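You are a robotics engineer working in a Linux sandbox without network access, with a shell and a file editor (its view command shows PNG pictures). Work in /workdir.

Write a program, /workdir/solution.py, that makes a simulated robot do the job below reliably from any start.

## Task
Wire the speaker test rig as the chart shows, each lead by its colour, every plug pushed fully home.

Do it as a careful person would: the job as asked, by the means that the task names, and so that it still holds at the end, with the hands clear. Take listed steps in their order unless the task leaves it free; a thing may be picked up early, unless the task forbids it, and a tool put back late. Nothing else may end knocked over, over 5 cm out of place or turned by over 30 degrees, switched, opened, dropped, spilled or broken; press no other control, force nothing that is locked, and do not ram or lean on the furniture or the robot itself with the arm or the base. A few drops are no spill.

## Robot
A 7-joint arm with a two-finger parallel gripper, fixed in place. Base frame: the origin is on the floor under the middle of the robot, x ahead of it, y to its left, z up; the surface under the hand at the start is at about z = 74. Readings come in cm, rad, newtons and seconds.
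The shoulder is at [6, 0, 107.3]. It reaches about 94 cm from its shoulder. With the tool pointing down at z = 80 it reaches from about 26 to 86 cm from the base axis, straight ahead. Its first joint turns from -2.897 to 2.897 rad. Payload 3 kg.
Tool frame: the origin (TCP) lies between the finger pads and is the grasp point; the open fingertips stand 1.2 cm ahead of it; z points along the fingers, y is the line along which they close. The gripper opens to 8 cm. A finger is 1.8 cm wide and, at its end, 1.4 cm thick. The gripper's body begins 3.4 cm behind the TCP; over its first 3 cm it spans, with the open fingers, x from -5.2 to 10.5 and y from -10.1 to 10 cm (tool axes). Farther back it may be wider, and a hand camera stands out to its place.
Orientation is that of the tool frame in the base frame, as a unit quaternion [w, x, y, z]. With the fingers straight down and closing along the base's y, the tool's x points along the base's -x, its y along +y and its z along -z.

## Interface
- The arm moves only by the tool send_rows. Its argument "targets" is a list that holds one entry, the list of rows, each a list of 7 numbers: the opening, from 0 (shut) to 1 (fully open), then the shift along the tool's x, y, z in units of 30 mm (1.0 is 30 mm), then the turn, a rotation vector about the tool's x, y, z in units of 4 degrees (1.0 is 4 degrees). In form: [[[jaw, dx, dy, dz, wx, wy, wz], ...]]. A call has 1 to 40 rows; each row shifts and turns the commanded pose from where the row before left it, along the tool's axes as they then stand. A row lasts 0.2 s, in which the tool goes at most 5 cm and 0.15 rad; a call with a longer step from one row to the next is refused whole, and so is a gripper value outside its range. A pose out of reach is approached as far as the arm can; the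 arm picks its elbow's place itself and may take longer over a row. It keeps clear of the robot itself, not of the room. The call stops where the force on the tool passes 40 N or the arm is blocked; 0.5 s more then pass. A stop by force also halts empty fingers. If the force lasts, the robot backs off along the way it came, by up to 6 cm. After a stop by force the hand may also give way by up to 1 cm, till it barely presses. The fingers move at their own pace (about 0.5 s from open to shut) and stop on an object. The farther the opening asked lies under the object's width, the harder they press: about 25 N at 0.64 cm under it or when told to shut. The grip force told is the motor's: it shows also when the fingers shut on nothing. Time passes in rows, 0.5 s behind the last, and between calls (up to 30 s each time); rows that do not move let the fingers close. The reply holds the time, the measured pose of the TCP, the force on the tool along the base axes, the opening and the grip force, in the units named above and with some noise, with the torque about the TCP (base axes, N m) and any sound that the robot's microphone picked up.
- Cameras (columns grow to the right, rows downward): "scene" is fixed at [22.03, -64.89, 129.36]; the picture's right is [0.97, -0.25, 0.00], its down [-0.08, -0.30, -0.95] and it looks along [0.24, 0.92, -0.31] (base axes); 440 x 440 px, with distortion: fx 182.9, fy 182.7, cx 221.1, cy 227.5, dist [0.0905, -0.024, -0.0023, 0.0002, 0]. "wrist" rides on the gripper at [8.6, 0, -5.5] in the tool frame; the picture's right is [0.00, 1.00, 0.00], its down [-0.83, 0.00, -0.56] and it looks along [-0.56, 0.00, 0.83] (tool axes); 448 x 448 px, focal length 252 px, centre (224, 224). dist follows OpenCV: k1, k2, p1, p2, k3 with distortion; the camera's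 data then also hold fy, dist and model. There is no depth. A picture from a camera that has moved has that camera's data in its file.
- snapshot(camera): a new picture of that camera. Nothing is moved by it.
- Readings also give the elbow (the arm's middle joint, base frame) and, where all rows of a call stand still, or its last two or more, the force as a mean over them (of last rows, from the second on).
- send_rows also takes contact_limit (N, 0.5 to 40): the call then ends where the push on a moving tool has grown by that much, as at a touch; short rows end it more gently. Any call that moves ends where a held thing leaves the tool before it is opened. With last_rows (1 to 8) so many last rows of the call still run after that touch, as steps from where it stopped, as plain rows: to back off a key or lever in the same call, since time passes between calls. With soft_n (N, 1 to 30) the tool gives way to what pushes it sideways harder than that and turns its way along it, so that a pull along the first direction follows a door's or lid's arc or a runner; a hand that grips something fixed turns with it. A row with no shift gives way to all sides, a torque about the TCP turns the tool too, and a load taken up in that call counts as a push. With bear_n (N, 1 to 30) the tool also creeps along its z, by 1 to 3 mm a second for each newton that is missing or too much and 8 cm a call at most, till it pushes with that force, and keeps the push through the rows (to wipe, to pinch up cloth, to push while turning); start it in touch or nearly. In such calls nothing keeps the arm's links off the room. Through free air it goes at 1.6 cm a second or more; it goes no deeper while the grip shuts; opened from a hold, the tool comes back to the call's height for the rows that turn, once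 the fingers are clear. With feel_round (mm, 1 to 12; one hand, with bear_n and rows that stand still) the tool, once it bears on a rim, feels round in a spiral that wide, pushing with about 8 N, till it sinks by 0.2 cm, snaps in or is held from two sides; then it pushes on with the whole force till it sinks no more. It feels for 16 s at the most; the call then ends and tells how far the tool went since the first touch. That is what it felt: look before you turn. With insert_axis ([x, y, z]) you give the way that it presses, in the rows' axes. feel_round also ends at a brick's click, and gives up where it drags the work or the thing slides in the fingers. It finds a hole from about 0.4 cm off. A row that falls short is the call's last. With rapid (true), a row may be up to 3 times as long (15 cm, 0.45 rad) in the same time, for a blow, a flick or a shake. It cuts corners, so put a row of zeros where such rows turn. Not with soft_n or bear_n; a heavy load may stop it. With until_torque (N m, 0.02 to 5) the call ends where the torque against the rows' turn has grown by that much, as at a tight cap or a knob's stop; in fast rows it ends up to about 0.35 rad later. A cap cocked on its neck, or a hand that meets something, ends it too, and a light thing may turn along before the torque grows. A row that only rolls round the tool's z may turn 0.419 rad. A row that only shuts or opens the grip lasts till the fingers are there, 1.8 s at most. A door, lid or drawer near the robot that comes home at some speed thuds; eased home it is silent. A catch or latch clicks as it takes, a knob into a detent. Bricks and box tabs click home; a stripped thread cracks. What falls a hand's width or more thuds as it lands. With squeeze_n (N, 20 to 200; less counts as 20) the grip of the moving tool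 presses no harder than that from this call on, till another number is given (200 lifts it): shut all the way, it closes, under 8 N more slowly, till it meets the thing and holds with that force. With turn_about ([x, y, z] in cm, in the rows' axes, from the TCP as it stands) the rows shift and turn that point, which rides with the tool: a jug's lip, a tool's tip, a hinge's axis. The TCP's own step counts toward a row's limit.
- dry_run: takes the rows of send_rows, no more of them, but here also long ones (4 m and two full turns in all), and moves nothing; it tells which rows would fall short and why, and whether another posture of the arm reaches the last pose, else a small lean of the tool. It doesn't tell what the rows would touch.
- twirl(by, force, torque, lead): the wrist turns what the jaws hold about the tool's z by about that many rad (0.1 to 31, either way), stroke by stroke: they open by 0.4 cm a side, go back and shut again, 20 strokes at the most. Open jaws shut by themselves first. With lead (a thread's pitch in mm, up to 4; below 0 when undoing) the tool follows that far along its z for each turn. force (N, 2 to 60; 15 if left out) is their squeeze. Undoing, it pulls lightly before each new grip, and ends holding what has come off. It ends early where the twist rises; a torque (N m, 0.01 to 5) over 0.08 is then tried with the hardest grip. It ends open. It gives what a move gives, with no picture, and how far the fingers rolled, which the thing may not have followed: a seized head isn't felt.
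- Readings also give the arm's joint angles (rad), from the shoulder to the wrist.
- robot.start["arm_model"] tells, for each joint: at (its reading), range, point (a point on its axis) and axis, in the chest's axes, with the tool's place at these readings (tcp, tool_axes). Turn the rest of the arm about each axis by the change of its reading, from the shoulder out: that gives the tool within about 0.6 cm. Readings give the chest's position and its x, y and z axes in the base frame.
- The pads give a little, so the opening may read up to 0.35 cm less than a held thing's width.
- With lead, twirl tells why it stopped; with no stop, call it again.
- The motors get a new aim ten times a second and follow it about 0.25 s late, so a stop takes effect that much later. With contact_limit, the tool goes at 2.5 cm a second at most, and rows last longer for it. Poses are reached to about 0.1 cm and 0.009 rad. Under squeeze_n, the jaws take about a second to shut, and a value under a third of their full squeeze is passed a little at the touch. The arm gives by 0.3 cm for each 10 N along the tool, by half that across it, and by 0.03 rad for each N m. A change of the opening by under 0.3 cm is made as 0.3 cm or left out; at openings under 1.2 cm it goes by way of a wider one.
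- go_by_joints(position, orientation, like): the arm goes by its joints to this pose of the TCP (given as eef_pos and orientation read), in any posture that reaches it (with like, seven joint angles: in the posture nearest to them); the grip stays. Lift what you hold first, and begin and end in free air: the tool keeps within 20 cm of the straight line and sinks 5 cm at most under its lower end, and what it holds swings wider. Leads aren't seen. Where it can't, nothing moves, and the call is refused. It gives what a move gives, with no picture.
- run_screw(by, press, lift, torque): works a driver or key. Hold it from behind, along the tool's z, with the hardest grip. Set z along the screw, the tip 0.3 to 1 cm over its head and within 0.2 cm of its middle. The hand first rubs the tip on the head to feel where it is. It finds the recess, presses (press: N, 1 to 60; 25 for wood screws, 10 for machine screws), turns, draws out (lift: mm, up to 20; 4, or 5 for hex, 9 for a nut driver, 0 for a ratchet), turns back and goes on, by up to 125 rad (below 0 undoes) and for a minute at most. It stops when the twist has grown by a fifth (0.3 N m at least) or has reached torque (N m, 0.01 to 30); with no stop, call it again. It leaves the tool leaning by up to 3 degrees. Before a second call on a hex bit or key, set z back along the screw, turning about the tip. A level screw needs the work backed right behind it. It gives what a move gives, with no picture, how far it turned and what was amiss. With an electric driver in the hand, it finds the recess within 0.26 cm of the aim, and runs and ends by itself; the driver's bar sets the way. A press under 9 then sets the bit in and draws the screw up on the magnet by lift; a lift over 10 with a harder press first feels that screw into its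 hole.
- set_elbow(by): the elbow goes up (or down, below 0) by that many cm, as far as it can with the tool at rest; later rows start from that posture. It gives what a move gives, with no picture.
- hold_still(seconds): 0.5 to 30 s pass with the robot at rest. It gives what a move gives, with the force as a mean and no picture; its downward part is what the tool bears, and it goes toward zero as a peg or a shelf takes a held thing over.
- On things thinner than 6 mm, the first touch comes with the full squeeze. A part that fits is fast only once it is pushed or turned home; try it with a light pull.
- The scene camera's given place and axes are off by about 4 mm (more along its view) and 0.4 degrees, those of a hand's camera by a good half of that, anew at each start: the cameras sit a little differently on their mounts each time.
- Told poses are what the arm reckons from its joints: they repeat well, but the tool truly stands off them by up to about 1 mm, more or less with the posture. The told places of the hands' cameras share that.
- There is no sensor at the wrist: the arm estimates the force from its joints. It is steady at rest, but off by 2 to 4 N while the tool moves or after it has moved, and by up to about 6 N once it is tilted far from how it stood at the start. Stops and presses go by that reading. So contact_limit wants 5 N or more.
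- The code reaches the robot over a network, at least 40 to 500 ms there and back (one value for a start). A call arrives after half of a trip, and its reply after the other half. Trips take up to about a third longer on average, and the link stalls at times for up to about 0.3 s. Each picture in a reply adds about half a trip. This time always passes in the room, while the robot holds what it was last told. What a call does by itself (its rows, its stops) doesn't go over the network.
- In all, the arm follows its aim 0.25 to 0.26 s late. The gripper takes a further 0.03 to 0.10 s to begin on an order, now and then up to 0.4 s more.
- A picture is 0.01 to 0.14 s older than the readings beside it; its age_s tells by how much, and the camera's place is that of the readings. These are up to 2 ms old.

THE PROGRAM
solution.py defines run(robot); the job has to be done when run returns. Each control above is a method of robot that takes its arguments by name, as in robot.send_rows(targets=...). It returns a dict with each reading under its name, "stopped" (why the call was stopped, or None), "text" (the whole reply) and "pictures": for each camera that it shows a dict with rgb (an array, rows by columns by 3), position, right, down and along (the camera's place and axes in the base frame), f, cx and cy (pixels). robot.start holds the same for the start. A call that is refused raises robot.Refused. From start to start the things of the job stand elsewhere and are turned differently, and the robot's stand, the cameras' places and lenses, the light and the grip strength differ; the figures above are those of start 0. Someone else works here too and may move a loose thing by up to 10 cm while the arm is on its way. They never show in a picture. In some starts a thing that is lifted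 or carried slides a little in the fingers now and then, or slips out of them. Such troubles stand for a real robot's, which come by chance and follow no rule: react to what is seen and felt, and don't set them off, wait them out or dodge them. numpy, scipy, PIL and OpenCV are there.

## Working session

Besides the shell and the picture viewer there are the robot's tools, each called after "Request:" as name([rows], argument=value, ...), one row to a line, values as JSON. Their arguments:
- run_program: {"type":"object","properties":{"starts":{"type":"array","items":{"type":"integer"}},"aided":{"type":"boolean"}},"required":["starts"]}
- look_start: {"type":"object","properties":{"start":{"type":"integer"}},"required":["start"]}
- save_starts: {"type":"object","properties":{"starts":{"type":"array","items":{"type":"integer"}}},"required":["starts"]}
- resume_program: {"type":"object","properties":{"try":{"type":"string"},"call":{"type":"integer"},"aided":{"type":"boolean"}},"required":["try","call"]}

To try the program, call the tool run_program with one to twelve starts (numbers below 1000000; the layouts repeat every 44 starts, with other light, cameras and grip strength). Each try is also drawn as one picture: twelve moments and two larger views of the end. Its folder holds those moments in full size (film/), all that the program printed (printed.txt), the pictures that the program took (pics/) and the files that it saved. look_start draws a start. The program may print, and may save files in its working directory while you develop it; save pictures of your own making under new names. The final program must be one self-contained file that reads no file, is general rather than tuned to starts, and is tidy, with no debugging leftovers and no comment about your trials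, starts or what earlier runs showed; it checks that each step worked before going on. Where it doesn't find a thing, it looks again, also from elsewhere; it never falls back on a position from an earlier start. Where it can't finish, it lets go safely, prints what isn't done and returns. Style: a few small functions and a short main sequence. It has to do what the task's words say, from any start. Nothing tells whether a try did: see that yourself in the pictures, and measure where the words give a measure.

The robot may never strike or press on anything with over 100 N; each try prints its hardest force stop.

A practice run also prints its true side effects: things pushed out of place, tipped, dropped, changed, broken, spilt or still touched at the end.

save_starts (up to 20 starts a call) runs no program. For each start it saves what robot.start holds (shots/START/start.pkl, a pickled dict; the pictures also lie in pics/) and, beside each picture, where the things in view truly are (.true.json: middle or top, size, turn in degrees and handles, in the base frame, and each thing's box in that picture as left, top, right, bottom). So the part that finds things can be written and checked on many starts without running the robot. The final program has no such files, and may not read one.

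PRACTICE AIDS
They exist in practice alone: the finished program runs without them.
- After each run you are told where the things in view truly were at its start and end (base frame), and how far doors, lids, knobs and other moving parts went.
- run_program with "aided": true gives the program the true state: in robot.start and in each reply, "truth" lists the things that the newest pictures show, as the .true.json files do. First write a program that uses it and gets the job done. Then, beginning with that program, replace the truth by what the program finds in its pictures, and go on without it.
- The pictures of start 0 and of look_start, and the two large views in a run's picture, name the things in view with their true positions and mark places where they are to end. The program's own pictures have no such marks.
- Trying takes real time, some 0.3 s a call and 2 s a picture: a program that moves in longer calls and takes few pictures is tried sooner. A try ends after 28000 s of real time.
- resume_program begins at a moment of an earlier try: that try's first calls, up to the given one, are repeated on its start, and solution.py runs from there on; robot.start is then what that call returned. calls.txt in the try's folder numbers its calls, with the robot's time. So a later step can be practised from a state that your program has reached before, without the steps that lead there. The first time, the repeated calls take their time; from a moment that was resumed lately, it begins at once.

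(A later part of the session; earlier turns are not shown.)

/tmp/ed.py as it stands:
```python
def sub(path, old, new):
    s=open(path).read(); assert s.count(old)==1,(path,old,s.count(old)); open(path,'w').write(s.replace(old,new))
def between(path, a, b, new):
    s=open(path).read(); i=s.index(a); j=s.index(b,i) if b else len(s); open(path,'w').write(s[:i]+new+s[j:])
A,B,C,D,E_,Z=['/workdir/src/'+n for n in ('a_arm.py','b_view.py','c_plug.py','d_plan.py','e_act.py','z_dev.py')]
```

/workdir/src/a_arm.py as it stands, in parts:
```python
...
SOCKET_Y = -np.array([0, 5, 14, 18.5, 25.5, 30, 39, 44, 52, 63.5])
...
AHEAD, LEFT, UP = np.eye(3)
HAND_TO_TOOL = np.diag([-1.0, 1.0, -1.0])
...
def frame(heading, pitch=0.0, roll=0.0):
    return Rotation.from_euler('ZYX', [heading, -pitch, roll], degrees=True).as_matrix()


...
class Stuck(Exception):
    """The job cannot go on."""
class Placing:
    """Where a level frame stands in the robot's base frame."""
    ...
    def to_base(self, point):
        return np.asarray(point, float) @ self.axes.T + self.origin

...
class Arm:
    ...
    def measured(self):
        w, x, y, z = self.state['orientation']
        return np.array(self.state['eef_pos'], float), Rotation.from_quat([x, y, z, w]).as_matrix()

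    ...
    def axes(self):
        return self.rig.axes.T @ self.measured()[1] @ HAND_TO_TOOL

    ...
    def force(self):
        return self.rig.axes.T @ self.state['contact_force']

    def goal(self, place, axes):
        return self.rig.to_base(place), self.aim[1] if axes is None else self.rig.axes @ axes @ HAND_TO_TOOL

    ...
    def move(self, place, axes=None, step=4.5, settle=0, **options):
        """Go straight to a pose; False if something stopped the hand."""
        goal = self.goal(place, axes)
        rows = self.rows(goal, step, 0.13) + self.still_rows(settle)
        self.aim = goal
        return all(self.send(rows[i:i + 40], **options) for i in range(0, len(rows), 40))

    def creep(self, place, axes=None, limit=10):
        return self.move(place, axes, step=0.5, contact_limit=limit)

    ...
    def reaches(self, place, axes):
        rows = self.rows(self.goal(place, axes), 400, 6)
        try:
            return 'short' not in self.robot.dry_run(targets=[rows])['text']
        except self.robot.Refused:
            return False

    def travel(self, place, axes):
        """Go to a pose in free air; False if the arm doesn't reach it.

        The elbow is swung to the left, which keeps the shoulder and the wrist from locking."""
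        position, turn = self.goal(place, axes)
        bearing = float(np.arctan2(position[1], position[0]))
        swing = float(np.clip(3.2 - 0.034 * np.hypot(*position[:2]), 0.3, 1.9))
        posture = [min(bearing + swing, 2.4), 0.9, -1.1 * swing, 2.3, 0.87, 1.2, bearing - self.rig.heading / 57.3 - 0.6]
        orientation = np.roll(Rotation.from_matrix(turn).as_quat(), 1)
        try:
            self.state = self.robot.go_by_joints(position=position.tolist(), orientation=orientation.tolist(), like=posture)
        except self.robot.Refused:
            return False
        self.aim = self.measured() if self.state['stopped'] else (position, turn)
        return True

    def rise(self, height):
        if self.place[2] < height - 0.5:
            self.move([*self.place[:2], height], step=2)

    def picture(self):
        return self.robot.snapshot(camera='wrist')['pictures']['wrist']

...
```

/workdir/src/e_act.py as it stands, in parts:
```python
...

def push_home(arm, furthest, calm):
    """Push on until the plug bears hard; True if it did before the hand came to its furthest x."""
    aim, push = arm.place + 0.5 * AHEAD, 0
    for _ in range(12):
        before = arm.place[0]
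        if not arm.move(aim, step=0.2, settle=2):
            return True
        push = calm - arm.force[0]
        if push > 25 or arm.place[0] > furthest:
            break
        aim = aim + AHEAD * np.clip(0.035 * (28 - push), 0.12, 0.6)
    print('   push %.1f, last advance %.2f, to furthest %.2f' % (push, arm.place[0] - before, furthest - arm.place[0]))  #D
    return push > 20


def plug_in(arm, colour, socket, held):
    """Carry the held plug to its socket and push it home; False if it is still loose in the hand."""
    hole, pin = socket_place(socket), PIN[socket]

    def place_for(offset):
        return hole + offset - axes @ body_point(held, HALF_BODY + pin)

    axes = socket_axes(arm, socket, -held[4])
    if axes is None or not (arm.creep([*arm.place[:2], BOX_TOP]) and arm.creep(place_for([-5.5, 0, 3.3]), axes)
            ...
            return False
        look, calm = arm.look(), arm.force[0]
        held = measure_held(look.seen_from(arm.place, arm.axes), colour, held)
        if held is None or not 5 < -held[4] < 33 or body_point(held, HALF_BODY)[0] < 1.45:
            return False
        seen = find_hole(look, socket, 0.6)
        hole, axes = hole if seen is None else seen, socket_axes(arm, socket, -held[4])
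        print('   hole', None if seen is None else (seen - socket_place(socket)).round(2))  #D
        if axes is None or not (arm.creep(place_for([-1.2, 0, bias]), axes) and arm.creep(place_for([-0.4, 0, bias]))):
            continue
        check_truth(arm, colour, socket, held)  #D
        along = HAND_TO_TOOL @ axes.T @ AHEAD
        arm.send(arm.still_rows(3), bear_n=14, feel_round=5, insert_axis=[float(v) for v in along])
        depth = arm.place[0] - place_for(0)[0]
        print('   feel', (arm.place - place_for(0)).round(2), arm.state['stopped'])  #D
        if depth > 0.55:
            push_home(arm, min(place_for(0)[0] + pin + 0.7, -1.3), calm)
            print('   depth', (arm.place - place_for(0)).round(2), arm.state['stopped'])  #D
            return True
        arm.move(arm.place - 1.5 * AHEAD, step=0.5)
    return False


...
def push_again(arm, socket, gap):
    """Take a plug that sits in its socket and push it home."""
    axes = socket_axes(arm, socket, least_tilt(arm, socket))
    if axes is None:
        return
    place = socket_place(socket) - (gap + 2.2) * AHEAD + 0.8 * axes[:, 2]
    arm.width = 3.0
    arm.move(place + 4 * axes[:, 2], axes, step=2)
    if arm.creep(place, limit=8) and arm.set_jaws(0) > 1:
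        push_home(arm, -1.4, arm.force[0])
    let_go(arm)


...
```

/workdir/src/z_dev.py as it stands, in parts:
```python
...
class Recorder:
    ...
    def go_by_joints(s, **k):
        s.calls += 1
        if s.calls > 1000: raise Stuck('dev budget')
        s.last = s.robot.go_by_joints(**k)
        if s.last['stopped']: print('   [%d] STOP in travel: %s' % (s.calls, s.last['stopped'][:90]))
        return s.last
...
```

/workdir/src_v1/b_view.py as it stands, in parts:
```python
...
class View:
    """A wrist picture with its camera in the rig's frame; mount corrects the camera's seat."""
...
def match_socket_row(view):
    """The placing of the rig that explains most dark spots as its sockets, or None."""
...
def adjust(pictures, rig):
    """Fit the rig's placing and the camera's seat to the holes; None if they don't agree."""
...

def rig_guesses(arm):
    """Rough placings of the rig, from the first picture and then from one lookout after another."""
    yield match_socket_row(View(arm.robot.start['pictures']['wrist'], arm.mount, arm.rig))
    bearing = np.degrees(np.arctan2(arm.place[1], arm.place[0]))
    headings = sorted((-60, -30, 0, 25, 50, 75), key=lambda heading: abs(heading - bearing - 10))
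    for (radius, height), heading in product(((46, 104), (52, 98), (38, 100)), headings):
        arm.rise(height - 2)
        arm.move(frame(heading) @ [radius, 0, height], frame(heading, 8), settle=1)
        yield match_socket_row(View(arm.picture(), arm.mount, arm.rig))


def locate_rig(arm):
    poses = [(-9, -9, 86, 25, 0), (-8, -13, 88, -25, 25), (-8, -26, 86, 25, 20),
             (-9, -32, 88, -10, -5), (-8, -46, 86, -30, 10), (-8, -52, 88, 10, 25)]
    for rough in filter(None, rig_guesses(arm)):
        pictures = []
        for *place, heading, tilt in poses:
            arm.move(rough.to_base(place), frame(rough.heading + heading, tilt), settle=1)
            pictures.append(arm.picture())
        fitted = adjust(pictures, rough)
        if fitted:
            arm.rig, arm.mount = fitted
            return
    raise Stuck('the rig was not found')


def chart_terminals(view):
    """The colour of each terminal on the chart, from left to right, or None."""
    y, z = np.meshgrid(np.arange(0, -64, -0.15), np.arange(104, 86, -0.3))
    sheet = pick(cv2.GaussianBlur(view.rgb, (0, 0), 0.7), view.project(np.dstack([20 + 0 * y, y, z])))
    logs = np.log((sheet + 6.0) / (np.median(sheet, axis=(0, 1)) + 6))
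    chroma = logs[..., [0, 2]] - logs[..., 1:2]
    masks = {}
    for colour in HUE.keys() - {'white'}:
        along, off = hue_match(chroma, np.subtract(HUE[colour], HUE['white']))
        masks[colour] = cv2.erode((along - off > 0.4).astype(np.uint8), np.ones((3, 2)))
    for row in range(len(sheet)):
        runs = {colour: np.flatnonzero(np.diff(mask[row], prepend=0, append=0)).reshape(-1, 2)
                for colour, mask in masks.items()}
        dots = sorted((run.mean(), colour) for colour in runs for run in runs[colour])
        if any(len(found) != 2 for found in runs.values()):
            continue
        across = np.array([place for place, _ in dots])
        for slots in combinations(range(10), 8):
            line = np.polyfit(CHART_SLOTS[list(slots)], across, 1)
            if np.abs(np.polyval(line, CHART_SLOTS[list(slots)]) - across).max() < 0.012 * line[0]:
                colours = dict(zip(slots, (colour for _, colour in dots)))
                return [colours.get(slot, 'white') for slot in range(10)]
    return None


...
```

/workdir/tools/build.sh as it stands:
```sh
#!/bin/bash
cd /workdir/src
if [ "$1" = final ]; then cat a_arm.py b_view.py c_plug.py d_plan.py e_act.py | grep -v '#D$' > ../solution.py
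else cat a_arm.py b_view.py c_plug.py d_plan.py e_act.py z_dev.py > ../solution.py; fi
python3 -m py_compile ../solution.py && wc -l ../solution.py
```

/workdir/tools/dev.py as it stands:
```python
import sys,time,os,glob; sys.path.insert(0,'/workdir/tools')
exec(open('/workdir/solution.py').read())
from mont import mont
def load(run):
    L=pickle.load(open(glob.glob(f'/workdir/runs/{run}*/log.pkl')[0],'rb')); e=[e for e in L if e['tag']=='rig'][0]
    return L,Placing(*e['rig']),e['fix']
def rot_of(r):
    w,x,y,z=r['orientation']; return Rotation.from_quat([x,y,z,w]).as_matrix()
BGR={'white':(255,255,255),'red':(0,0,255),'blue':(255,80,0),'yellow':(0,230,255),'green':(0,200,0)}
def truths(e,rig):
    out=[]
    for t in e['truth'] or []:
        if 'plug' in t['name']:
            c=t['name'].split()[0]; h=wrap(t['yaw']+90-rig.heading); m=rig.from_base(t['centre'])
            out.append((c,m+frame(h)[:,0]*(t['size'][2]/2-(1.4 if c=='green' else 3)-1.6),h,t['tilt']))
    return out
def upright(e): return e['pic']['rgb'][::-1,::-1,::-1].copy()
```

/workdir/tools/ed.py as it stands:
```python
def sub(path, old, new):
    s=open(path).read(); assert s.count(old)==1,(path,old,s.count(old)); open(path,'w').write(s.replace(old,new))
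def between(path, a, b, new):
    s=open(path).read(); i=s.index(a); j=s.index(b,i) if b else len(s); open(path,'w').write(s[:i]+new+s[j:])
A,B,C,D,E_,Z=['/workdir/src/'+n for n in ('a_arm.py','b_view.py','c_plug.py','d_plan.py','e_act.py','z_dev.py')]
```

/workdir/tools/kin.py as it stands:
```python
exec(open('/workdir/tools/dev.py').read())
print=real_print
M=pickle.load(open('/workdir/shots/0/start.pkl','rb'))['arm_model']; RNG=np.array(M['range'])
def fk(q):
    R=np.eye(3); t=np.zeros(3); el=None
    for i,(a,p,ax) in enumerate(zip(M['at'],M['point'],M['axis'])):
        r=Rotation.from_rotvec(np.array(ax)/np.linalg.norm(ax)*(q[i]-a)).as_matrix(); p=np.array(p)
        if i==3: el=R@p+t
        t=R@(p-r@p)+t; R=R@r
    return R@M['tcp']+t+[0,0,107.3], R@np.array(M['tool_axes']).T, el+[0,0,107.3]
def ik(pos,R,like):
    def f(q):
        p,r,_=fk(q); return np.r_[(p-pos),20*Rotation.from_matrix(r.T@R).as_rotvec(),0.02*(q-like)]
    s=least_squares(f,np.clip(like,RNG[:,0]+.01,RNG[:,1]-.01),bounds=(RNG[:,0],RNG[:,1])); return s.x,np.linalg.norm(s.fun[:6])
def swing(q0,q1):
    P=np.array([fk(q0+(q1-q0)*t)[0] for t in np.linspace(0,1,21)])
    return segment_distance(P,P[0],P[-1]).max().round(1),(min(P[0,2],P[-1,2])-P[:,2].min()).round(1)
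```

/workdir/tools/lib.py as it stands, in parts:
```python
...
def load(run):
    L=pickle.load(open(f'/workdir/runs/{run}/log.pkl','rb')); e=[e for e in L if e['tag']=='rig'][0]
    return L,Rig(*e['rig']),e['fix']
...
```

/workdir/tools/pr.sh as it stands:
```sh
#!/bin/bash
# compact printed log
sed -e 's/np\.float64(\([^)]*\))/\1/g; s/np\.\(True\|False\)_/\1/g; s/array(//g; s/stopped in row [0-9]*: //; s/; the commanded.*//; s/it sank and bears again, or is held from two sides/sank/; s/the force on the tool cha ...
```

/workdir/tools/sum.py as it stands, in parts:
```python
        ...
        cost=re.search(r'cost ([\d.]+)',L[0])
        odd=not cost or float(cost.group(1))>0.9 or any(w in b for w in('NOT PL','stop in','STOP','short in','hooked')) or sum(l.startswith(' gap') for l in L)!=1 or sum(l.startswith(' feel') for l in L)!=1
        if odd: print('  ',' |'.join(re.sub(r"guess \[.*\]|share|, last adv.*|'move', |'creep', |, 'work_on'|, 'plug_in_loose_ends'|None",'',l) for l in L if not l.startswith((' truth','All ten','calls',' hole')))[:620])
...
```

```bash
cd /workdir; paste <(cut -c1-75 runs/014_start26/printed.txt) <(cut -c1-75 runs/014_start2/printed.txt) | sed 's/  */ /g'
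```

```text
start t0 [ 0.3 -0.3 -0.8 2.4 -0.2 1. -0.2] 139.0 	start t0 [ 1.3 -0.6 0. 2.6 0. 1.1 1.3] 138.0 
first t4 [ 2.2 1. -2. 2.6 0.9 1.2 -0.5] 128.0 	first FAIL t0 [ 1.3 -0.6 0. 2.6 0. 1.1 1.3] 138.0 
cal t18 [ 1.6 0.9 -2. 2.6 1.6 0.9 -1.4] 130.0 	cal t17 [-1.7 0.2 2.3 2.5 0.1 0.1 -0.3] 139.0 
look FAIL t18 [ 1.6 0.9 -2. 2.6 1.6 0.9 -1.4] 130.0 	look t25 [ 1.5 -0. -0.1 2.5 0.1 0.8 0.5] 139.0 
 grip t25 [ 2. 0.8 -1. 2.7 1.3 0.4 0.9] 126.0 	 grip t32 [-0.9 -0.5 2.4 2.6 0.4 0.3 1.6] 131.0 
 sock t34 [ 1.2 0.8 -1.1 2.4 1.6 0.6 -1.1] 125.0 	 sock t44 [-1.5 -0.7 2.4 2.2 1.2 0.4 -0.8] 128.0 
 up t37 [ 1.6 0.7 -1.7 2.4 1.1 0.8 -0.8] 132.0 	 up t47 [-1. -0.4 1.8 2.3 0.7 0.6 -0.4] 136.0 
look t39 [ 2.3 0.9 -1.7 2.5 1. 1.3 -0.1] 128.0 	look FAIL t47 [-1. -0.4 1.8 2.3 0.7 0.6 -0.4] 136.0 
 grip t44 [ 2. 0.9 -1.1 2.7 2.3 0.8 -1.7] 123.0 	 grip t52 [-0.9 -0.6 2.4 2.4 2.1 0.4 -1.9] 129.0 
 sock t51 [ 1.5 1. -1.1 2.4 1.9 0.5 -1. ] 122.0 	 sock t59 [-1.2 -0.8 2.4 2.1 1.6 0.2 -0.8] 125.0 
 up t54 [ 2. 0.8 -1.6 2.5 1.3 0.6 -0.6] 130.0 	 up t62 [-0.7 -0.6 1.8 2.3 0.9 0.4 -0.3] 133.0 
look t55 [ 1.8 0.8 -1.6 2.5 0.9 1.2 -0.5] 129.0 	look t69 [ 2.4 0.8 -1.4 2.2 0.9 1.2 -0.4] 129.0 
 grip t60 [ 1.5 1.1 -1.1 2.4 1.8 0.6 -0.3] 118.0 	 grip t74 [ 2.2 1.1 -1. 2.2 1.5 0.5 -0.1] 118.0 
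 sock t67 [ 1.7 1.1 -1.1 2.3 1.7 0.7 -0.7] 119.0 	 sock t82 [ 2.2 1. -1. 2.1 1.5 0.5 -0.5] 120.0 
 up t70 [ 2. 1. -1.6 2.4 1.3 0.9 -0.5] 126.0 	 up t86 [ 2.3 0.4 -1.2 2.2 0.5 0.5 0. ] 135.0 
look t72 [ 1.7 1.4 -1.8 2.8 1.2 1.5 -1.1] 115.0 	look FAIL t86 [ 2.3 0.4 -1.2 2.2 0.5 0.5 0. ] 135.0 
 grip t77 [ 1.6 1.4 -1.1 2.7 2. 0.8 0. ] 108.0 	 grip t92 [ 1.6 0.6 -0.7 2.7 0.6 -0.1 0.8] 130.0 
 sock t85 [ 1.2 1.4 -1.3 2.4 2.1 1.2 -1.4] 109.0 	 sock t100 [ 0.5 0.6 -0. 2.3 -0.9 -0.2 0.6] 130.0 
 up t88 [ 1.3 1.3 -1.7 2.5 1.7 1.3 -1.2] 116.0 	 up t103 [-0.6 0.2 1.2 2.4 -0.4 0.2 0.1] 138.0 
look t90 [ 1.1 0.8 -1.6 2.5 0.9 1.1 -1.2] 129.0 	look t108 [ 1.9 0.9 -1.5 2.4 0.9 1.2 -1. ] 128.0 
 grip t95 [ 0.2 0.7 -0.9 2.3 1.1 0.9 -2.9] 128.0 	 grip t115 [ 1.1 0.7 -0.9 2.2 1.1 0.9 -2.7] 127.0 
 sock t103 [ 0.5 0.7 -0.9 2.2 1.4 0.6 -1.4] 127.0 	 sock t122 [ 1.4 0.8 -0.9 2.1 1.4 0.6 -1.2] 124.0 
 up t106 [ 1. 0.4 -1.5 2.3 0.9 0.7 -1.1] 136.0 	 up t126 [ 1.7 0.6 -1.3 2.1 1. 0.8 -1. ] 133.0 
look t108 [ 0.4 0.8 -1.3 2. 0.8 1.1 -1.2] 127.0 	look t128 [ 1. 0.6 -1. 1.9 0.5 1. -0.9] 130.0 
 grip t112 [ 0. 1. -0.9 1.8 1.4 0.8 -1.3] 119.0 	 grip t132 [ 0.7 0.9 -0.6 1.7 1.1 0.6 -1. ] 121.0 
 sock t117 [-0. 1. -0.9 1.7 1.3 0.9 -1.5] 119.0 	 sock t138 [ 0.6 0.9 -0.6 1.6 1. 0.7 -1.3] 121.0 
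 up t120 [ 0.1 0.8 -1.1 1.7 1. 1.1 -1.4] 127.0 	 up t142 [ 0.7 0.6 -0.8 1.6 0.8 0.9 -1.1] 129.0 
```

```bash
cd /workdir; tools/build.sh; cat > /tmp/a.py <<'E'
exec(open('tools/kin.py').read())
for run in ('013_start2','013_start7','013_start16','013_start5','013_start26'):
    L,rig,fix=load(run+'/..'[:0]) if 0 else load(run)
    print(run,' '.join('%s%.1f/%.1f'%(e['tag'][0],e['r']['joint angles'][4],e['r']['joint angles'][5]) for e in L if e['tag'] in('take','plug_in')))
rigs=set()
for s in range(44):
    st=pickle.load(open(f'shots/{s}/start.pkl','rb')); rig=match_socket_row(View(st['pictures']['wrist'],np.zeros(6),Placing()))
    if rig: rigs.add((round(rig.origin[0]/2)*2,round(rig.origin[1]/2)*2,round(rig.heading/5)*5))
print(sorted(rigs))
for R in ((34,56.5,45),(41,49.4,45),(41,70.7,45)):
    rig=Placing(*R)
    for s in (0,5,9):
        for place,t in (([-2,SOCKET_Y[s],79.6],15),([-20,SOCKET_Y[s],75.6],15)):
            pos=rig.to_base(place); b=np.arctan2(pos[1],pos[0]-6); r=np.hypot(pos[0]-6,pos[1]); az=np.clip(2.8-0.034*r,0.5,1.9)
            q,e=ik(pos,rig.axes@frame(0,t)@HAND_TO_TOOL,np.array([b+az-np.pi,-0.9,np.pi-1.1*az,2.2,1.4,0.7,b-0.8-1]))
            print(R[:2],s,'r%.0f'%r,q.round(1),round(e,2),end=' | ')
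        print()
E
python3 /tmp/a.py | sed 's/np.float64//g; s/  */ /g'
```

```text
1083 ../solution.py
013_start2 t1.3/0.0 p2.0/-0.4 t-1.0/0.1 p-1.7/-0.4 t-0.6/-0.1 p-0.5/-0.1 t0.4/-0.1 p0.7/-0.1 t1.2/0.2 p1.3/0.1 t1.0/0.2 p1.0/0.2 t-0.1/0.1 t1.0/0.1 p0.9/-0.1 t-0.1/-0.0 p-0.6/0.0 t0.8/0.2 p0.9/0.1 t0.3/0.4 p0.3/0.4
013_start7 t0.8/0.0 p1.0/-0.1 t0.4/0.0 p0.6/0.0 t0.6/0.0 p0.5/0.0 t-0.5/0.2 p-0.9/0.1 t0.5/0.2 p0.5/0.0 t-0.1/0.1 p-0.4/0.2 t-0.8/0.2 t-0.6/0.1 p-0.7/0.3 t0.5/0.1 p0.7/0.1 t0.3/0.5 p0.3/0.4 t0.3/0.5 p0.2/0.6
013_start16 t-1.1/0.2 p-0.9/0.1 t-0.5/-0.1 p-0.6/-0.1 t-0.6/0.1 p-0.8/0.0 t-1.0/0.2 p-0.9/0.1 t0.7/0.3 p0.6/0.3 t0.1/0.2 t0.6/0.4 p0.8/0.2 t0.4/0.1 p0.2/0.0 t0.0/0.2 p-0.3/0.2 t0.3/0.6 p0.3/0.4 t0.3/0.5 p0.2/0.6
013_start5 t-0.2/0.3 p-0.2/0.3 t-0.0/0.3 p0.1/0.4 t-0.0/0.2 t-0.1/0.2 p-0.1/0.4 t-0.2/0.4 p-0.4/0.3 t0.2/0.2 p0.3/0.3 t0.2/0.4 p0.2/0.3 t0.0/0.3 p-0.1/0.3 t0.0/0.4 p-0.2/0.3 t0.2/0.4 p0.2/0.5 t0.2/0.4 p0.0/0.6
013_start26 t1.3/0.0 p2.0/-0.4 t-1.0/0.1 p-1.7/-0.4 t-0.6/-0.1 p-0.5/-0.1 t0.4/-0.1 p0.7/-0.1 t1.2/0.2 p1.3/0.1 t1.0/0.2 p1.0/0.2 t-0.1/0.1 t1.0/0.1 p0.9/-0.1 t-0.1/-0.0 p-0.6/0.0 t0.8/0.2 p0.9/0.1 t0.3/0.4 p0.3/0.4
[(34, 56, 45), (38, 60, 45), (40, 50, 45), (40, 56, 45), (42, 50, 45), (42, 56, 45), (42, 64, 45), (44, 46, 45), (44, 52, 45), (44, 60, 45), (48, 50, 45), (48, 56, 45), (58, 16, 0), (60, 0, 0), (60, 2, 0), (60, 16, 0), (64, 10, 0), (64, 12, 0)]
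(34, 56.5) 0 r61 [-1.1 -0.9 2.2 2. 1.3 0.6 -0.4] 0.0 | (34, 56.5) 0 r45 [-0.5 -1. 2.1 2.5 1.8 0.6 -0.6] 0.0 | 
(34, 56.5) 5 r59 [-1.6 -0.9 2.2 2.1 1.4 0.6 -1.1] 0.0 | (34, 56.5) 5 r41 [-1.2 -1. 2.1 2.6 2. 0.8 -1.5] 0.0 | 
(34, 56.5) 9 r72 [-2.4 -1. 2.4 1.6 1.1 0.8 -1.3] 0.0 | (34, 56.5) 9 r59 [-2.4 -0.9 2.3 2. 1.4 0.7 -1.8] 0.0 | 
(41, 49.4) 0 r59 [-1.2 -0.9 2.2 2.1 1.4 0.5 -0.7] 0.0 | (41, 49.4) 0 r41 [-0.6 -1. 2.1 2.6 1.9 0.7 -0.9] 0.0 | 
(41, 49.4) 5 r61 [-1.8 -0.9 2.3 2. 1.4 0.6 -1.2] 0.0 | (41, 49.4) 5 r44 [-1.5 -0.9 2.1 2.5 1.9 0.8 -1.7] 0.0 | 
(41, 49.4) 9 r79 [-2.7 -1.2 2.4 1.2 1.1 0.9 -1.3] 0.0 | (41, 49.4) 9 r66 [-2.7 -1. 2.5 1.7 1.2 0.8 -1.7] 0.0 | 
(41, 70.7) 0 r77 [-1.4 -1.2 2.3 1.3 1. 0.8 -0.1] 0.0 | (41, 70.7) 0 r60 [-1. -1. 2.3 2. 1.3 0.5 -0.4] 0.0 | 
(41, 70.7) 5 r73 [-1.8 -1.1 2.4 1.6 1.1 0.7 -0.7] 0.0 | (41, 70.7) 5 r55 [-1.4 -0.9 2.2 2.2 1.6 0.6 -1.2] 0.0 | 
(41, 70.7) 9 r82 [-2.5 -1.3 2.4 0.9 1. 1. -0.9] 0.0 | (41, 70.7) 9 r67 [-2.4 -1. 2.5 1.8 1.2 0.7 -1.4] 0.0 | 
```

```bash
cd /workdir; python3 - <<'E'
exec(open('tools/ed.py').read())
between(A,"    def travel(self","    def rise(self",'''    def posture_for(self, position):
        """Elbow up; where the first joint has room, also swung to the left, lest the wrist lock."""
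        bearing = np.arctan2(position[1], position[0])
        roll = bearing - np.radians(self.rig.heading)
        if np.arctan2(self.rig.origin[1], self.rig.origin[0]) > 0.6:
            return np.array([bearing, 0.2, 0, 2.3, 0, 0.8, roll])
        swing = np.clip(3.2 - 0.034 * np.hypot(*position[:2]), 0.3, 1.9)
        return np.array([min(bearing + swing, 2.4), 0.9, -1.1 * swing, 2.3, 0.87, 1.2, roll - 0.6])

    def travel(self, place, axes):
        """Go to a pose in free air, in a good posture; False if the arm doesn't reach it."""
        position, turn = self.goal(place, axes)
        orientation = np.roll(Rotation.from_matrix(turn).as_quat(), 1)
        try:
            self.state = self.robot.go_by_joints(position=position.tolist(), orientation=orientation.tolist(),
                                                 like=self.posture_for(position).tolist())
        except self.robot.Refused:
            print('   travel refused', np.round(place))  #D
            return self.reaches(place, axes) and self.move(place, axes, settle=1)
        self.aim = self.measured() if self.state['stopped'] else (position, turn)
        return True

''')
between(B,"def rig_guesses","def chart_terminals",'''def rig_guesses(arm):
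    """Rough placings of the rig, from the first picture and then from one lookout after another."""
    yield match_socket_row(View(arm.robot.start['pictures']['wrist'], arm.mount, arm.rig))
    bearing = np.degrees(np.arctan2(arm.place[1], arm.place[0]))
    headings = sorted((-60, -30, 0, 25, 50, 75), key=lambda heading: abs(heading - bearing - 10))
    for (radius, height), heading in product(((46, 104), (52, 98), (38, 100)), headings):
        arm.rise(height - 2)
        arm.move(frame(heading) @ [radius, 0, height], frame(heading, 8), settle=1)
        print('   lookout', radius, heading)  #D
        yield match_socket_row(View(arm.picture(), arm.mount, arm.rig))


def locate_rig(arm):
    poses = [(-9, -9, 86, 25, 0), (-8, -13, 88, -25, 25), (-8, -26, 86, 25, 20),
             (-9, -32, 88, -10, -5), (-8, -46, 86, -30, 10), (-8, -52, 88, 10, 25)]
    for rough in filter(None, rig_guesses(arm)):
        arm.rig, pictures = rough, []
        arm.travel([-14, -9, 100], frame(0))
        for *place, heading, tilt in poses:
            arm.move(place, frame(heading, tilt), settle=1)
            pictures.append(arm.picture())
        fitted = adjust(pictures, rough)
        if fitted:
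            arm.rig, arm.mount = fitted
            return
        arm.rig = Placing()
    raise Stuck('the rig was not found')


''')
between(E_,"def push_home","def plug_in(",'''def push_home(arm, home, calm):
    """Push on until the plug bears hard, and harder if the hand is still short of the x of home."""
    aim = arm.place + 0.5 * AHEAD
    for _ in range(14):
        if not arm.move(aim, step=0.2, settle=2):
            return
        push, wanted = calm - arm.force[0], 25 if arm.place[0] > home - 0.3 else 32
        if push > wanted or arm.place[0] > min(home + 0.7, -1.3):
            break
        aim = aim + AHEAD * np.clip(0.035 * (wanted + 2 - push), 0.1, 0.6)
    print('   push %.1f, past home %.2f' % (push, arm.place[0] - home))  #D


''')
sub(E_,"push_home(arm, min(place_for(0)[0] + pin + 0.7, -1.3), calm)","push_home(arm, place_for(0)[0] + pin, calm)")
sub(E_,"push_home(arm, -1.4, arm.force[0])","push_home(arm, place[0] + gap, arm.force[0])")
sub(E_,'''        if axes is None or not (arm.creep(place_for([-1.2''','''        if axes is None:
            return False
        if not (arm.creep(place_for([-1.2''')
sub('tools/dev.py',"{run}*/log.pkl","{run}/log.pkl")
sub('tools/pr.sh',"$1*/","$1/")
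sub('tools/sum.py',"'hooked'","'hooked','refused'")
E
tools/build.sh
```

```text
1092 ../solution.py
```

Request:
run_program(starts=[13,3,9,10,11,12,14,15,19,21,22,24], aided=true)

```text
start 13: the program ran to its end; ended at 636 s after 424 calls; force stops 0; side effects: none; picture: runs/015_start13/film.png
truly, at the start (base frame, cm): white lead middle [46.4, 0.0, 74.3]; white plug middle [58.5, -4.4, 74.7], turned -126.0 degrees; white plug middle [54.4, -10.1, 74.7], turned -126.0 degrees; red lead middle [31.8, -3.3, 74.1]; red plug middle [43.8, 1.3, 74.7], turned -85.0 degrees; red plug middle [44.4, -5.7, 74.7], turned -85.0 degrees; blue lead middle [42.2, -33.5, 74.3]; blue plug middle [54.6, -29.9, 74.7], turned -90.0 degrees; blue plug middle [54.6, -36.9, 74.7], turned -90.0 degrees; yellow lead middle [39.3, -14.8, 74.3]; yellow plug middle [52.0, -17.0, 74.7], turned -116.0 degrees; yellow plug middle [48.9, -23.3, 74.7], turned -116.0 degrees; green lead middle [40.7, -43.1, 74.3]; green plug middle [52.8, -43.4, 74.7], turned -108.0 degrees
truly, at the end (base frame, cm): white lead middle [51.4, 4.3, 76.3]; white plug middle [63.2, 11.0, 78.5], turned -90.0 degrees; white plug middle [63.2, -3.0, 78.5], turned -91.0 degrees; red lead middle [51.3, -0.3, 76.4]; red plug middle [63.2, 6.0, 78.5], turned -90.0 degrees; blue lead middle [51.5, -22.8, 76.5]; blue plug middle [63.2, -14.5, 78.5], turned -90.0 degrees; yellow lead middle [51.5, -24.8, 76.3]; green lead middle [51.2, -46.7, 76.4]
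All ten plugs are home.
calls 423 pictures 72 time 631.7

start 3: the program ran to its end; ended at 615 s after 417 calls; force stops 0; side effects: none; picture: runs/015_start3/film.png
truly, at the start (base frame, cm): white lead middle [43.0, 30.0, 74.3]; white plug middle [48.8, 41.5, 74.7], turned -43.0 degrees; white plug middle [54.0, 36.8, 74.7], turned -43.0 degrees; red lead middle [31.5, 24.9, 74.3]; red plug middle [37.6, 36.2, 74.7], turned -44.0 degrees; red plug middle [42.7, 31.4, 74.7], turned -45.0 degrees; blue lead middle [52.2, 13.5, 74.5]; blue plug middle [62.7, 21.1, 74.7], turned -71.0 degrees; blue plug middle [65.3, 13.7, 74.7], turned -73.0 degrees; yellow lead middle [50.5, 15.5, 74.5]; yellow plug middle [51.9, 28.6, 74.7], turned -22.0 degrees; yellow plug middle [58.2, 25.5, 74.7], turned -21.0 degrees; green lead middle [63.2, -4.7, 74.3]; green plug middle [66.2, 7.1, 74.7], turned -31.0 degrees; green plug middle [72.2, 3.4, 74.7], turned -31.0 degrees
truly, at the end (base frame, cm): white lead middle [38.3, 41.7, 76.4]; white plug middle [40.4, 56.0, 78.5], turned -45.0 degrees; white plug middle [50.3, 46.1, 78.5], turned -45.0 degrees; red lead middle [40.1, 40.1, 75.9]; red plug middle [44.0, 52.5, 78.5], turned -45.0 degrees; red plug middle [53.5, 42.9, 78.5], turned -45.0 degrees; blue lead middle [56.0, 23.9, 76.4]; yellow lead middle [57.5, 22.3, 76.3]; green lead middle [72.8, 6.7, 76.3]
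truly, parts that move: door lever turns from 0 (shut) to 40 (open) degrees: -0 at the start, -0 to -0 on the way, -0 at the end
All ten plugs are home.
calls 416 pictures 71 time 611.7

start 9: the program ran to its end; ended at 700 s after 457 calls; force stops 0; side effects: none; picture: runs/015_start9/film.png
truly, at the start (base frame, cm): white lead middle [42.2, -24.3, 74.3]; white plug middle [52.0, -15.9, 74.7], turned -65.0 degrees; white plug middle [54.9, -22.3, 74.7], turned -65.0 degrees; red lead middle [37.0, 0.1, 74.3]; red plug middle [49.8, 0.9, 74.7], turned -102.0 degrees; red plug middle [48.4, -5.9, 74.7], turned -102.0 degrees; blue lead middle [30.5, -47.1, 74.4]; blue plug middle [41.0, -39.5, 74.7], turned -70.0 degrees; blue plug middle [43.2, -46.2, 74.7], turned -68.0 degrees; yellow lead middle [40.6, -37.3, 74.3]; yellow plug middle [51.1, -29.8, 74.7], turned -70.0 degrees; yellow plug middle [53.4, -36.4, 74.7], turned -70.0 degrees; green lead middle [41.4, -48.1, 74.3]; green plug middle [52.1, -42.5, 74.7], turned -79.0 degrees; green plug middle [53.5, -49.3, 74.7], turned -79.0 degrees
truly, at the end (base frame, cm): white lead middle [46.5, -7.2, 76.4]; white plug middle [58.2, 1.0, 78.5], turned -90.0 degrees; white plug middle [58.2, -13.0, 78.5], turned -90.0 degrees; red lead middle [46.6, -9.8, 76.2]; red plug middle [58.2, -4.0, 78.5], turned -90.0 degrees; red plug middle [58.2, -17.5, 78.5], turned -90.0 degrees; blue lead middle [46.5, -30.4, 76.4]; blue plug middle [58.2, -24.5, 78.5], turned -90.0 degrees; blue plug middle [58.2, -38.0, 78.5], turned -90.0 degrees; yellow lead middle [46.4, -36.1, 76.3]; yellow plug middle [58.2, -29.0, 78.5], turned -90.0 degrees; yellow plug middle [58.2, -43.0, 78.5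], turned -90.0 degrees; green lead middle [46.2, -56.8, 76.2]; green plug middle [57.4, -51.0, 78.4], turned -90.0 degrees; green plug middle [57.4, -62.5, 78.5], turned -90.0 degrees
truly, parts that move: door lever turns from 0 (shut) to 40 (open) degrees: -0 at the start, -0 to -0 on the way, -0 at the end
All ten plugs are home.
calls 456 pictures 86 time 696.1

start 10: the program ran to its end; ended at 800 s after 499 calls; force stops 0; side effects: none; picture: runs/015_start10/film.png
truly, at the start (base frame, cm): white lead middle [27.7, 31.5, 74.3]; white plug middle [35.7, 41.6, 74.7], turned -54.0 degrees; white plug middle [39.8, 35.9, 74.7], turned -54.0 degrees; red lead middle [20.7, 40.4, 74.3]; red plug middle [25.5, 52.4, 74.7], turned -37.0 degrees; red plug middle [31.0, 48.1, 74.7], turned -37.0 degrees; blue lead middle [47.4, 7.8, 74.3]; blue plug middle [54.4, 18.6, 74.7], turned -49.0 degrees; blue plug middle [59.0, 13.3, 74.7], turned -49.0 degrees; yellow lead middle [40.4, 26.9, 74.3]; yellow plug middle [51.5, 33.7, 74.7], turned -74.0 degrees; yellow plug middle [53.3, 26.9, 74.7], turned -74.0 degrees; green lead middle [66.6, 2.7, 74.3]; green plug middle [73.7, 12.5, 74.7], turned -52.0 degrees; green plug middle [77.9, 7.0, 74.7], turned -52.0 degrees
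truly, at the end (base frame, cm): white lead middle [30.7, 42.1, 76.3]; white plug middle [33.4, 56.0, 78.5], turned -45.0 degrees; white plug middle [43.3, 46.1, 78.5], turned -45.0 degrees; red lead middle [32.4, 40.4, 76.5]; red plug middle [36.9, 52.5, 78.5], turned -45.0 degrees; red plug middle [46.5, 42.9, 78.5], turned -45.0 degrees; blue lead middle [48.3, 24.7, 76.5]; blue plug middle [51.4, 38.0, 78.5], turned -45.0 degrees; blue plug middle [61.0, 28.4, 78.5], turned -45.0 degrees; yellow lead middle [50.2, 22.8, 76.4]; yellow plug middle [54.6, 34.8, 78.5], turned -45.0 degrees; yellow plug middle [64.5, 24.9, 78.5], turned -45.0 degrees; green lead middle [65.7, 6.7, 76.4]; green plug middle [69.6, 18.7, 78.5], turned -45.0 degrees; green plug middle [77.7, 10.5, 78.5], turned -45.0 degrees
truly, parts that move: door lever turns from 0 (shut) to 40 (open) degrees: -0 at the start, -0 to -0 on the way, -0 at the end
All ten plugs are home.
calls 498 pictures 89 time 796.8

start 11: the program ran to its end; ended at 1037 s after 628 calls; force stops 0; side effects: none; picture: runs/015_start11/film.png
truly, at the start (base frame, cm): white lead middle [50.0, 24.9, 74.3]; white plug middle [56.1, 36.3, 74.7], turned -45.0 degrees; white plug middle [61.1, 31.4, 74.7], turned -45.0 degrees; red lead middle [40.4, 40.9, 74.3]; red plug middle [42.7, 53.6, 74.7], turned -26.0 degrees; red plug middle [49.0, 50.5, 74.7], turned -26.0 degrees; blue lead middle [62.2, 6.1, 74.3]; blue plug middle [61.2, 19.0, 74.7], turned -11.0 degrees; blue plug middle [68.0, 17.4, 74.7], turned -10.0 degrees; yellow lead middle [50.5, 19.8, 74.4]; yellow plug middle [55.9, 31.5, 74.7], turned -41.0 degrees; yellow plug middle [61.2, 26.9, 74.7], turned -41.0 degrees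; green lead middle [62.7, -4.1, 74.3]; green plug middle [68.1, 7.0, 74.7], turned -40.0 degrees; green plug middle [73.1, 1.8, 74.7], turned -44.0 degrees
truly, at the end (base frame, cm): white lead middle [44.9, 44.3, 76.8]; white plug middle [44.0, 59.5, 78.5], turned -44.0 degrees; white plug middle [53.8, 49.6, 78.5], turned -44.0 degrees; red lead middle [46.3, 42.2, 77.1]; red plug middle [47.5, 56.0, 78.5], turned -45.0 degrees; red plug middle [57.1, 46.5, 78.5], turned -45.0 degrees; green lead middle [76.8, 9.8, 76.3]; green plug middle [88.3, 14.1, 78.5], turned -45.0 degrees
Not done: empty sockets: [5]; not surely home: []
calls 627 pictures 116 time 1033.0

start 12: the program ran to its end; ended at 702 s after 421 calls; force stops 0; side effects: none; picture: runs/015_start12/film.png
truly, at the start (base frame, cm): white lead middle [34.8, 32.2, 74.3]; white plug middle [42.0, 42.8, 74.7], turned -50.0 degrees; white plug middle [46.5, 37.5, 74.7], turned -50.0 degrees; red lead middle [27.2, 46.5, 74.3]; red plug middle [35.1, 56.6, 74.7], turned -54.0 degrees; red plug middle [39.3, 51.0, 74.7], turned -54.0 degrees; blue lead middle [46.8, 7.6, 74.2]; blue plug middle [52.4, 19.2, 74.7], turned -41.0 degrees; blue plug middle [57.6, 14.6, 74.7], turned -41.0 degrees; yellow lead middle [47.6, 26.6, 74.3]; yellow plug middle [55.6, 36.7, 74.7], turned -54.0 degrees; yellow plug middle [59.7, 31.0, 74.7], turned -54.0 degrees; green lead middle [59.3, -1.9, 74.3]; green plug middle [66.5, 7.9, 74.7], turned -53.0 degrees; green plug middle [70.7, 2.3, 74.7], turned -53.0 degrees
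truly, at the end (base frame, cm): white lead middle [34.4, 45.4, 76.5]; white plug middle [36.9, 59.5, 78.5], turned -45.0 degrees; white plug middle [46.8, 49.6, 78.5], turned -45.0 degrees; red lead middle [36.0, 43.9, 76.3]; red plug middle [40.4, 56.0, 78.5], turned -45.0 degrees; red plug middle [50.0, 46.5, 78.5], turned -45.0 degrees; blue lead middle [50.9, 28.8, 76.4]; blue plug middle [54.9, 41.5, 78.5], turned -45.0 degrees; blue plug middle [64.5, 31.9, 78.5], turned -45.0 degrees; yellow lead middle [54.7, 25.0, 76.3]; yellow plug middle [58.1, 38.3, 78.5], turned -45.0 degrees; yellow plug middle [68.0, 28.4, 78.5], turned -45.0 degrees; green lead middle [69.1, 10.4, 76.4]; green plug middle [73.1, 22.2, 78.5], turned -45.0 degrees; green plug middle [81.2, 14.1, 78.5], turned -45.0 degrees
All ten plugs are home.
calls 420 pictures 72 time 698.5

start 14: the program ran to its end; ended at 708 s after 446 calls; force stops 0; side effects: none; picture: runs/015_start14/film.png
truly, at the start (base frame, cm): white lead middle [36.5, -19.7, 74.3]; white plug middle [48.5, -15.1, 74.7], turned -85.0 degrees; white plug middle [49.1, -22.1, 74.7], turned -85.0 degrees; red lead middle [42.2, 1.5, 74.3]; red plug middle [54.3, 5.9, 74.7], turned -86.0 degrees; red plug middle [54.8, -1.1, 74.7], turned -86.0 degrees; blue lead middle [40.5, -47.6, 74.3]; blue plug middle [52.6, -43.3, 74.7], turned -85.0 degrees; blue plug middle [53.1, -50.3, 74.7], turned -90.0 degrees; yellow lead middle [42.3, -32.2, 74.3]; yellow plug middle [54.4, -27.8, 74.7], turned -86.0 degrees; yellow plug middle [54.9, -34.8, 74.7], turned -86.0 degrees; green lead middle [31.9, -51.6, 74.4]; green plug middle [42.3, -45.3, 74.7], turned -74.0 degrees; green plug middle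 [44.0, -52.2, 74.7], turned -78.0 degrees
truly, at the end (base frame, cm): white lead middle [46.8, -6.4, 75.8]; white plug middle [58.2, 1.0, 78.5], turned -90.0 degrees; white plug middle [58.2, -13.0, 78.5], turned -90.0 degrees; red lead middle [46.6, -9.0, 76.5]; red plug middle [58.2, -4.0, 78.5], turned -90.0 degrees; red plug middle [58.2, -17.5, 78.5], turned -90.0 degrees; blue lead middle [46.8, -33.5, 76.3]; blue plug middle [58.2, -24.5, 78.5], turned -89.0 degrees; blue plug middle [58.2, -38.0, 78.5], turned -89.0 degrees; yellow lead middle [46.4, -35.2, 76.3]; yellow plug middle [58.2, -29.0, 78.5], turned -90.0 degrees; yellow plug middle [58.2, -43.0, 78.5], turned -90.0 degrees; green lead middle [46.3, -57.6, 76.3]; green plug middle [57.4, -51.0, 78.5], turned -89.0 degrees; green plug middle [57.4, -62.5, 78.5], turned -90.0 degrees
truly, parts that move: door lever turns from 0 (shut) to 40 (open) degrees: -0 at the start, -0 to -0 on the way, -0 at the end
All ten plugs are home.
calls 445 pictures 75 time 703.7

start 15: the program ran to its end; ended at 654 s after 399 calls; force stops 0; side effects: none; picture: runs/015_start15/film.png
truly, at the start (base frame, cm): white lead middle [34.6, 32.5, 74.3]; white plug middle [34.9, 45.4, 74.7], turned -17.0 degrees; white plug middle [41.6, 43.4, 74.7], turned -17.0 degrees; red lead middle [20.4, 47.6, 74.3]; red plug middle [28.6, 57.6, 74.7], turned -55.0 degrees; red plug middle [32.6, 51.8, 74.7], turned -55.0 degrees; blue lead middle [50.8, 8.0, 74.4]; blue plug middle [48.9, 20.9, 74.7], turned -8.0 degrees; blue plug middle [56.2, 19.6, 74.7], turned -5.0 degrees; yellow lead middle [46.7, 20.8, 74.3]; yellow plug middle [50.5, 33.2, 74.7], turned -33.0 degrees; yellow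 plug middle [56.3, 29.3, 74.7], turned -32.0 degrees; green lead middle [60.1, 14.5, 74.3]; green plug middle [64.8, 25.6, 74.7], turned -40.0 degrees; green plug middle [70.2, 21.2, 74.7], turned -40.0 degrees
truly, at the end (base frame, cm): white lead middle [30.9, 48.9, 76.5]; white plug middle [33.4, 63.1, 78.5], turned -45.0 degrees; white plug middle [43.3, 53.2, 78.5], turned -45.0 degrees; red lead middle [32.4, 47.5, 76.4]; red plug middle [36.9, 59.5, 78.5], turned -45.0 degrees; red plug middle [46.5, 50.0, 78.5], turned -45.0 degrees
All ten plugs are home.
calls 398 pictures 69 time 650.3

start 19: the program ran to its end; ended at 732 s after 427 calls; force stops 1, the hardest at 44 N; side effects: none; picture: runs/015_start19/film.png
truly, at the start (base frame, cm): white lead middle [38.7, 21.5, 74.3]; white plug middle [48.7, 29.6, 74.7], turned -67.0 degrees; white plug middle [51.4, 23.1, 74.7], turned -67.0 degrees; red lead middle [27.2, 30.6, 74.3]; red plug middle [36.2, 39.8, 74.7], turned -60.0 degrees; red plug middle [39.7, 33.8, 74.7], turned -60.0 degrees; blue lead middle [55.0, -1.8, 74.3]; blue plug middle [63.1, 8.3, 74.7], turned -54.0 degrees; blue plug middle [67.1, 2.6, 74.7], turned -54.0 degrees; yellow lead middle [52.8, 9.2, 74.3]; yellow plug middle [59.6, 20.2, 74.7], turned -47.0 degrees; yellow plug middle [64.3, 15.0, 74.7], turned -47.0 degrees; green lead middle [67.1, -6.0, 74.3]; green plug middle [78.1, -1.0, 74.7], turned -82.0 degrees; green plug middle [79.0, -7.9, 74.7], turned -82.0 degrees
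truly, at the end (base frame, cm): white lead middle [41.4, 31.3, 76.4]; white plug middle [44.0, 45.4, 78.5], turned -45.0 degrees; white plug middle [53.9, 35.5, 78.5], turned -45.0 degrees; red lead middle [43.0, 30.0, 76.3]; red plug middle [47.5, 41.9, 78.5], turned -45.0 degrees; red plug middle [57.1, 32.3, 78.5], turned -45.0 degrees; blue lead middle [58.1, 14.5, 76.4]; blue plug middle [62.0, 27.4, 78.5], turned -45.0 degrees; blue plug middle [71.6, 17.8, 78.5], turned -45.0 degrees; yellow lead middle [61.7, 10.9, 76.4]; yellow plug middle [65.2, 24.2, 78.5], turned -45.0 degrees; yellow plug middle [75.1, 14.3, 78.5], turned -45.0 degrees; green lead middle [76.2, -3.9, 76.3]; green plug middle [80.2, 8.1, 78.5], turned -45.0 degrees; green plug middle [88.3, -0.1, 78.4], turned -45.0 degrees
truly, parts that move: door lever turns from 0 (shut) to 40 (open) degrees: -0 at the start, -0 to -0 on the way, -0 at the end
All ten plugs are home.
calls 426 pictures 71 time 727.5

start 21: the program ran to its end; ended at 594 s after 397 calls; force stops 0; side effects: none; picture: runs/015_start21/film.png
truly, at the start (base frame, cm): white lead middle [47.5, -7.0, 74.3]; white plug middle [60.2, -4.9, 74.7], turned -97.0 degrees; white plug middle [59.5, -11.9, 74.7], turned -97.0 degrees; red lead middle [47.4, 6.1, 74.3]; red plug middle [60.3, 7.1, 74.7], turned -101.0 degrees; red plug middle [58.9, 0.2, 74.7], turned -101.0 degrees; blue lead middle [36.0, -28.0, 74.4]; blue plug middle [48.5, -31.2, 74.7], turned -121.0 degrees; blue plug middle [44.9, -37.4, 74.7], turned -119.0 degrees; yellow lead middle [40.1, -24.6, 74.3]; yellow plug middle [50.9, -17.8, 74.7], turned -78.0 degrees; yellow plug middle [53.2, -24.4, 74.7], turned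 -74.0 degrees; green lead middle [42.0, -45.6, 74.3]
truly, at the end (base frame, cm): white lead middle [51.4, 2.9, 76.4]; white plug middle [63.2, 11.0, 78.5], turned -90.0 degrees; white plug middle [63.2, -3.0, 78.5], turned -90.0 degrees; red lead middle [51.5, 0.5, 76.5]; red plug middle [63.2, 6.0, 78.5], turned -90.0 degrees; red plug middle [63.2, -7.5, 78.5], turned -90.0 degrees; blue lead middle [51.4, -20.5, 76.4]; blue plug middle [63.2, -14.5, 78.5], turned -90.0 degrees; blue plug middle [63.2, -28.0, 78.5], turned -90.0 degrees; yellow lead middle [51.3, -26.0, 76.3]; yellow plug middle [63.2, -19.0, 78.5], turned -90.0 degrees; yellow plug middle [63.2, -33.0, 78.5], turned -90.0 degrees; green lead middle [51.2, -46.7, 76.4]
truly, parts that move: door lever turns from 0 (shut) to 40 (open) degrees: -0 at the start, -0 to -0 on the way, -0 at the end
All ten plugs are home.
calls 396 pictures 68 time 590.0

start 22: the program ran to its end; ended at 929 s after 527 calls; force stops 0; side effects: none; picture: runs/015_start22/film.png
truly, at the start (base frame, cm): white lead middle [28.6, 28.9, 74.3]; white plug middle [38.9, 36.6, 74.7], turned -69.0 degrees; white plug middle [41.4, 30.1, 74.7], turned -69.0 degrees; red lead middle [21.1, 44.1, 74.3]; blue lead middle [52.1, 7.9, 74.3]; blue plug middle [58.3, 19.2, 74.7], turned -45.0 degrees; blue plug middle [63.3, 14.2, 74.7], turned -45.0 degrees; yellow lead middle [45.7, 21.7, 74.3]; yellow plug middle [54.5, 31.0, 74.7], turned -59.0 degrees; yellow plug middle [58.1, 25.0, 74.7], turned -59.0 degrees; green lead middle [63.9, -5.0, 74.3]; green plug middle [68.3, 6.3, 74.7], turned -38.0 degrees; green plug middle [73.8, 2.0, 74.7], turned -38.0 degrees
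truly, at the end (base frame, cm): white lead middle [31.2, 42.3, 76.3]; red lead middle [33.3, 39.2, 76.4]; blue lead middle [47.6, 25.0, 76.4]; yellow lead middle [51.1, 21.5, 76.3]; yellow plug middle [64.5, 24.9, 78.5], turned -45.0 degrees; green lead middle [65.7, 6.7, 76.4]; green plug middle [69.6, 18.6, 78.5], turned -45.0 degrees; green plug middle [77.7, 10.5, 78.5], turned -45.0 degrees; purple cloth middle [89.4, -8.1, 75.4], its own corners [[77.5, -12.8, 75.2], [86.9, -19.0, 74.1], [100.0, -11.5, 74.1], [87.9, 6.0, 74.1]], 34% lying open
All ten plugs are home.
calls 526 pictures 94 time 925.3

start 24: the program ran to its end; ended at 706 s after 436 calls; force stops 0; side effects: none; picture: runs/015_start24/film.png
truly, at the start (base frame, cm): white lead middle [37.7, -11.1, 74.4]; white plug middle [50.8, -9.2, 74.7], turned -95.0 degrees; white plug middle [49.2, -16.2, 74.7], turned -96.0 degrees; red lead middle [39.3, 9.0, 74.3]; red plug middle [51.9, 11.5, 74.7], turned -95.0 degrees; red plug middle [51.4, 4.6, 74.7], turned -95.0 degrees; blue lead middle [31.9, -34.3, 74.4]; blue plug middle [41.8, -26.1, 74.7], turned -67.0 degrees; blue plug middle [44.7, -32.5, 74.7], turned -66.0 degrees; yellow lead middle [38.3, -16.0, 74.3]; yellow plug middle [50.7, -12.5, 74.7], turned -90.0 degrees; yellow plug middle [50.7, -19.5, 74.7], turned -90.0 degrees; green lead middle [38.1, -38.6, 74.3]; green plug middle [50.1, -39.6, 74.7], turned -112.0 degrees; green plug middle [47.6, -46.1, 74.7], turned -112.0 degrees
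truly, at the end (base frame, cm): white lead middle [46.5, 9.8, 76.3]; white plug middle [58.2, 16.0, 78.5], turned -90.0 degrees; white plug middle [58.2, 2.0, 78.5], turned -90.0 degrees; red lead middle [46.3, 4.3, 76.3]; red plug middle [58.2, 11.0, 78.5], turned -90.0 degrees; blue lead middle [46.3, -15.8, 76.4]
All ten plugs are home.
calls 435 pictures 75 time 701.3
```

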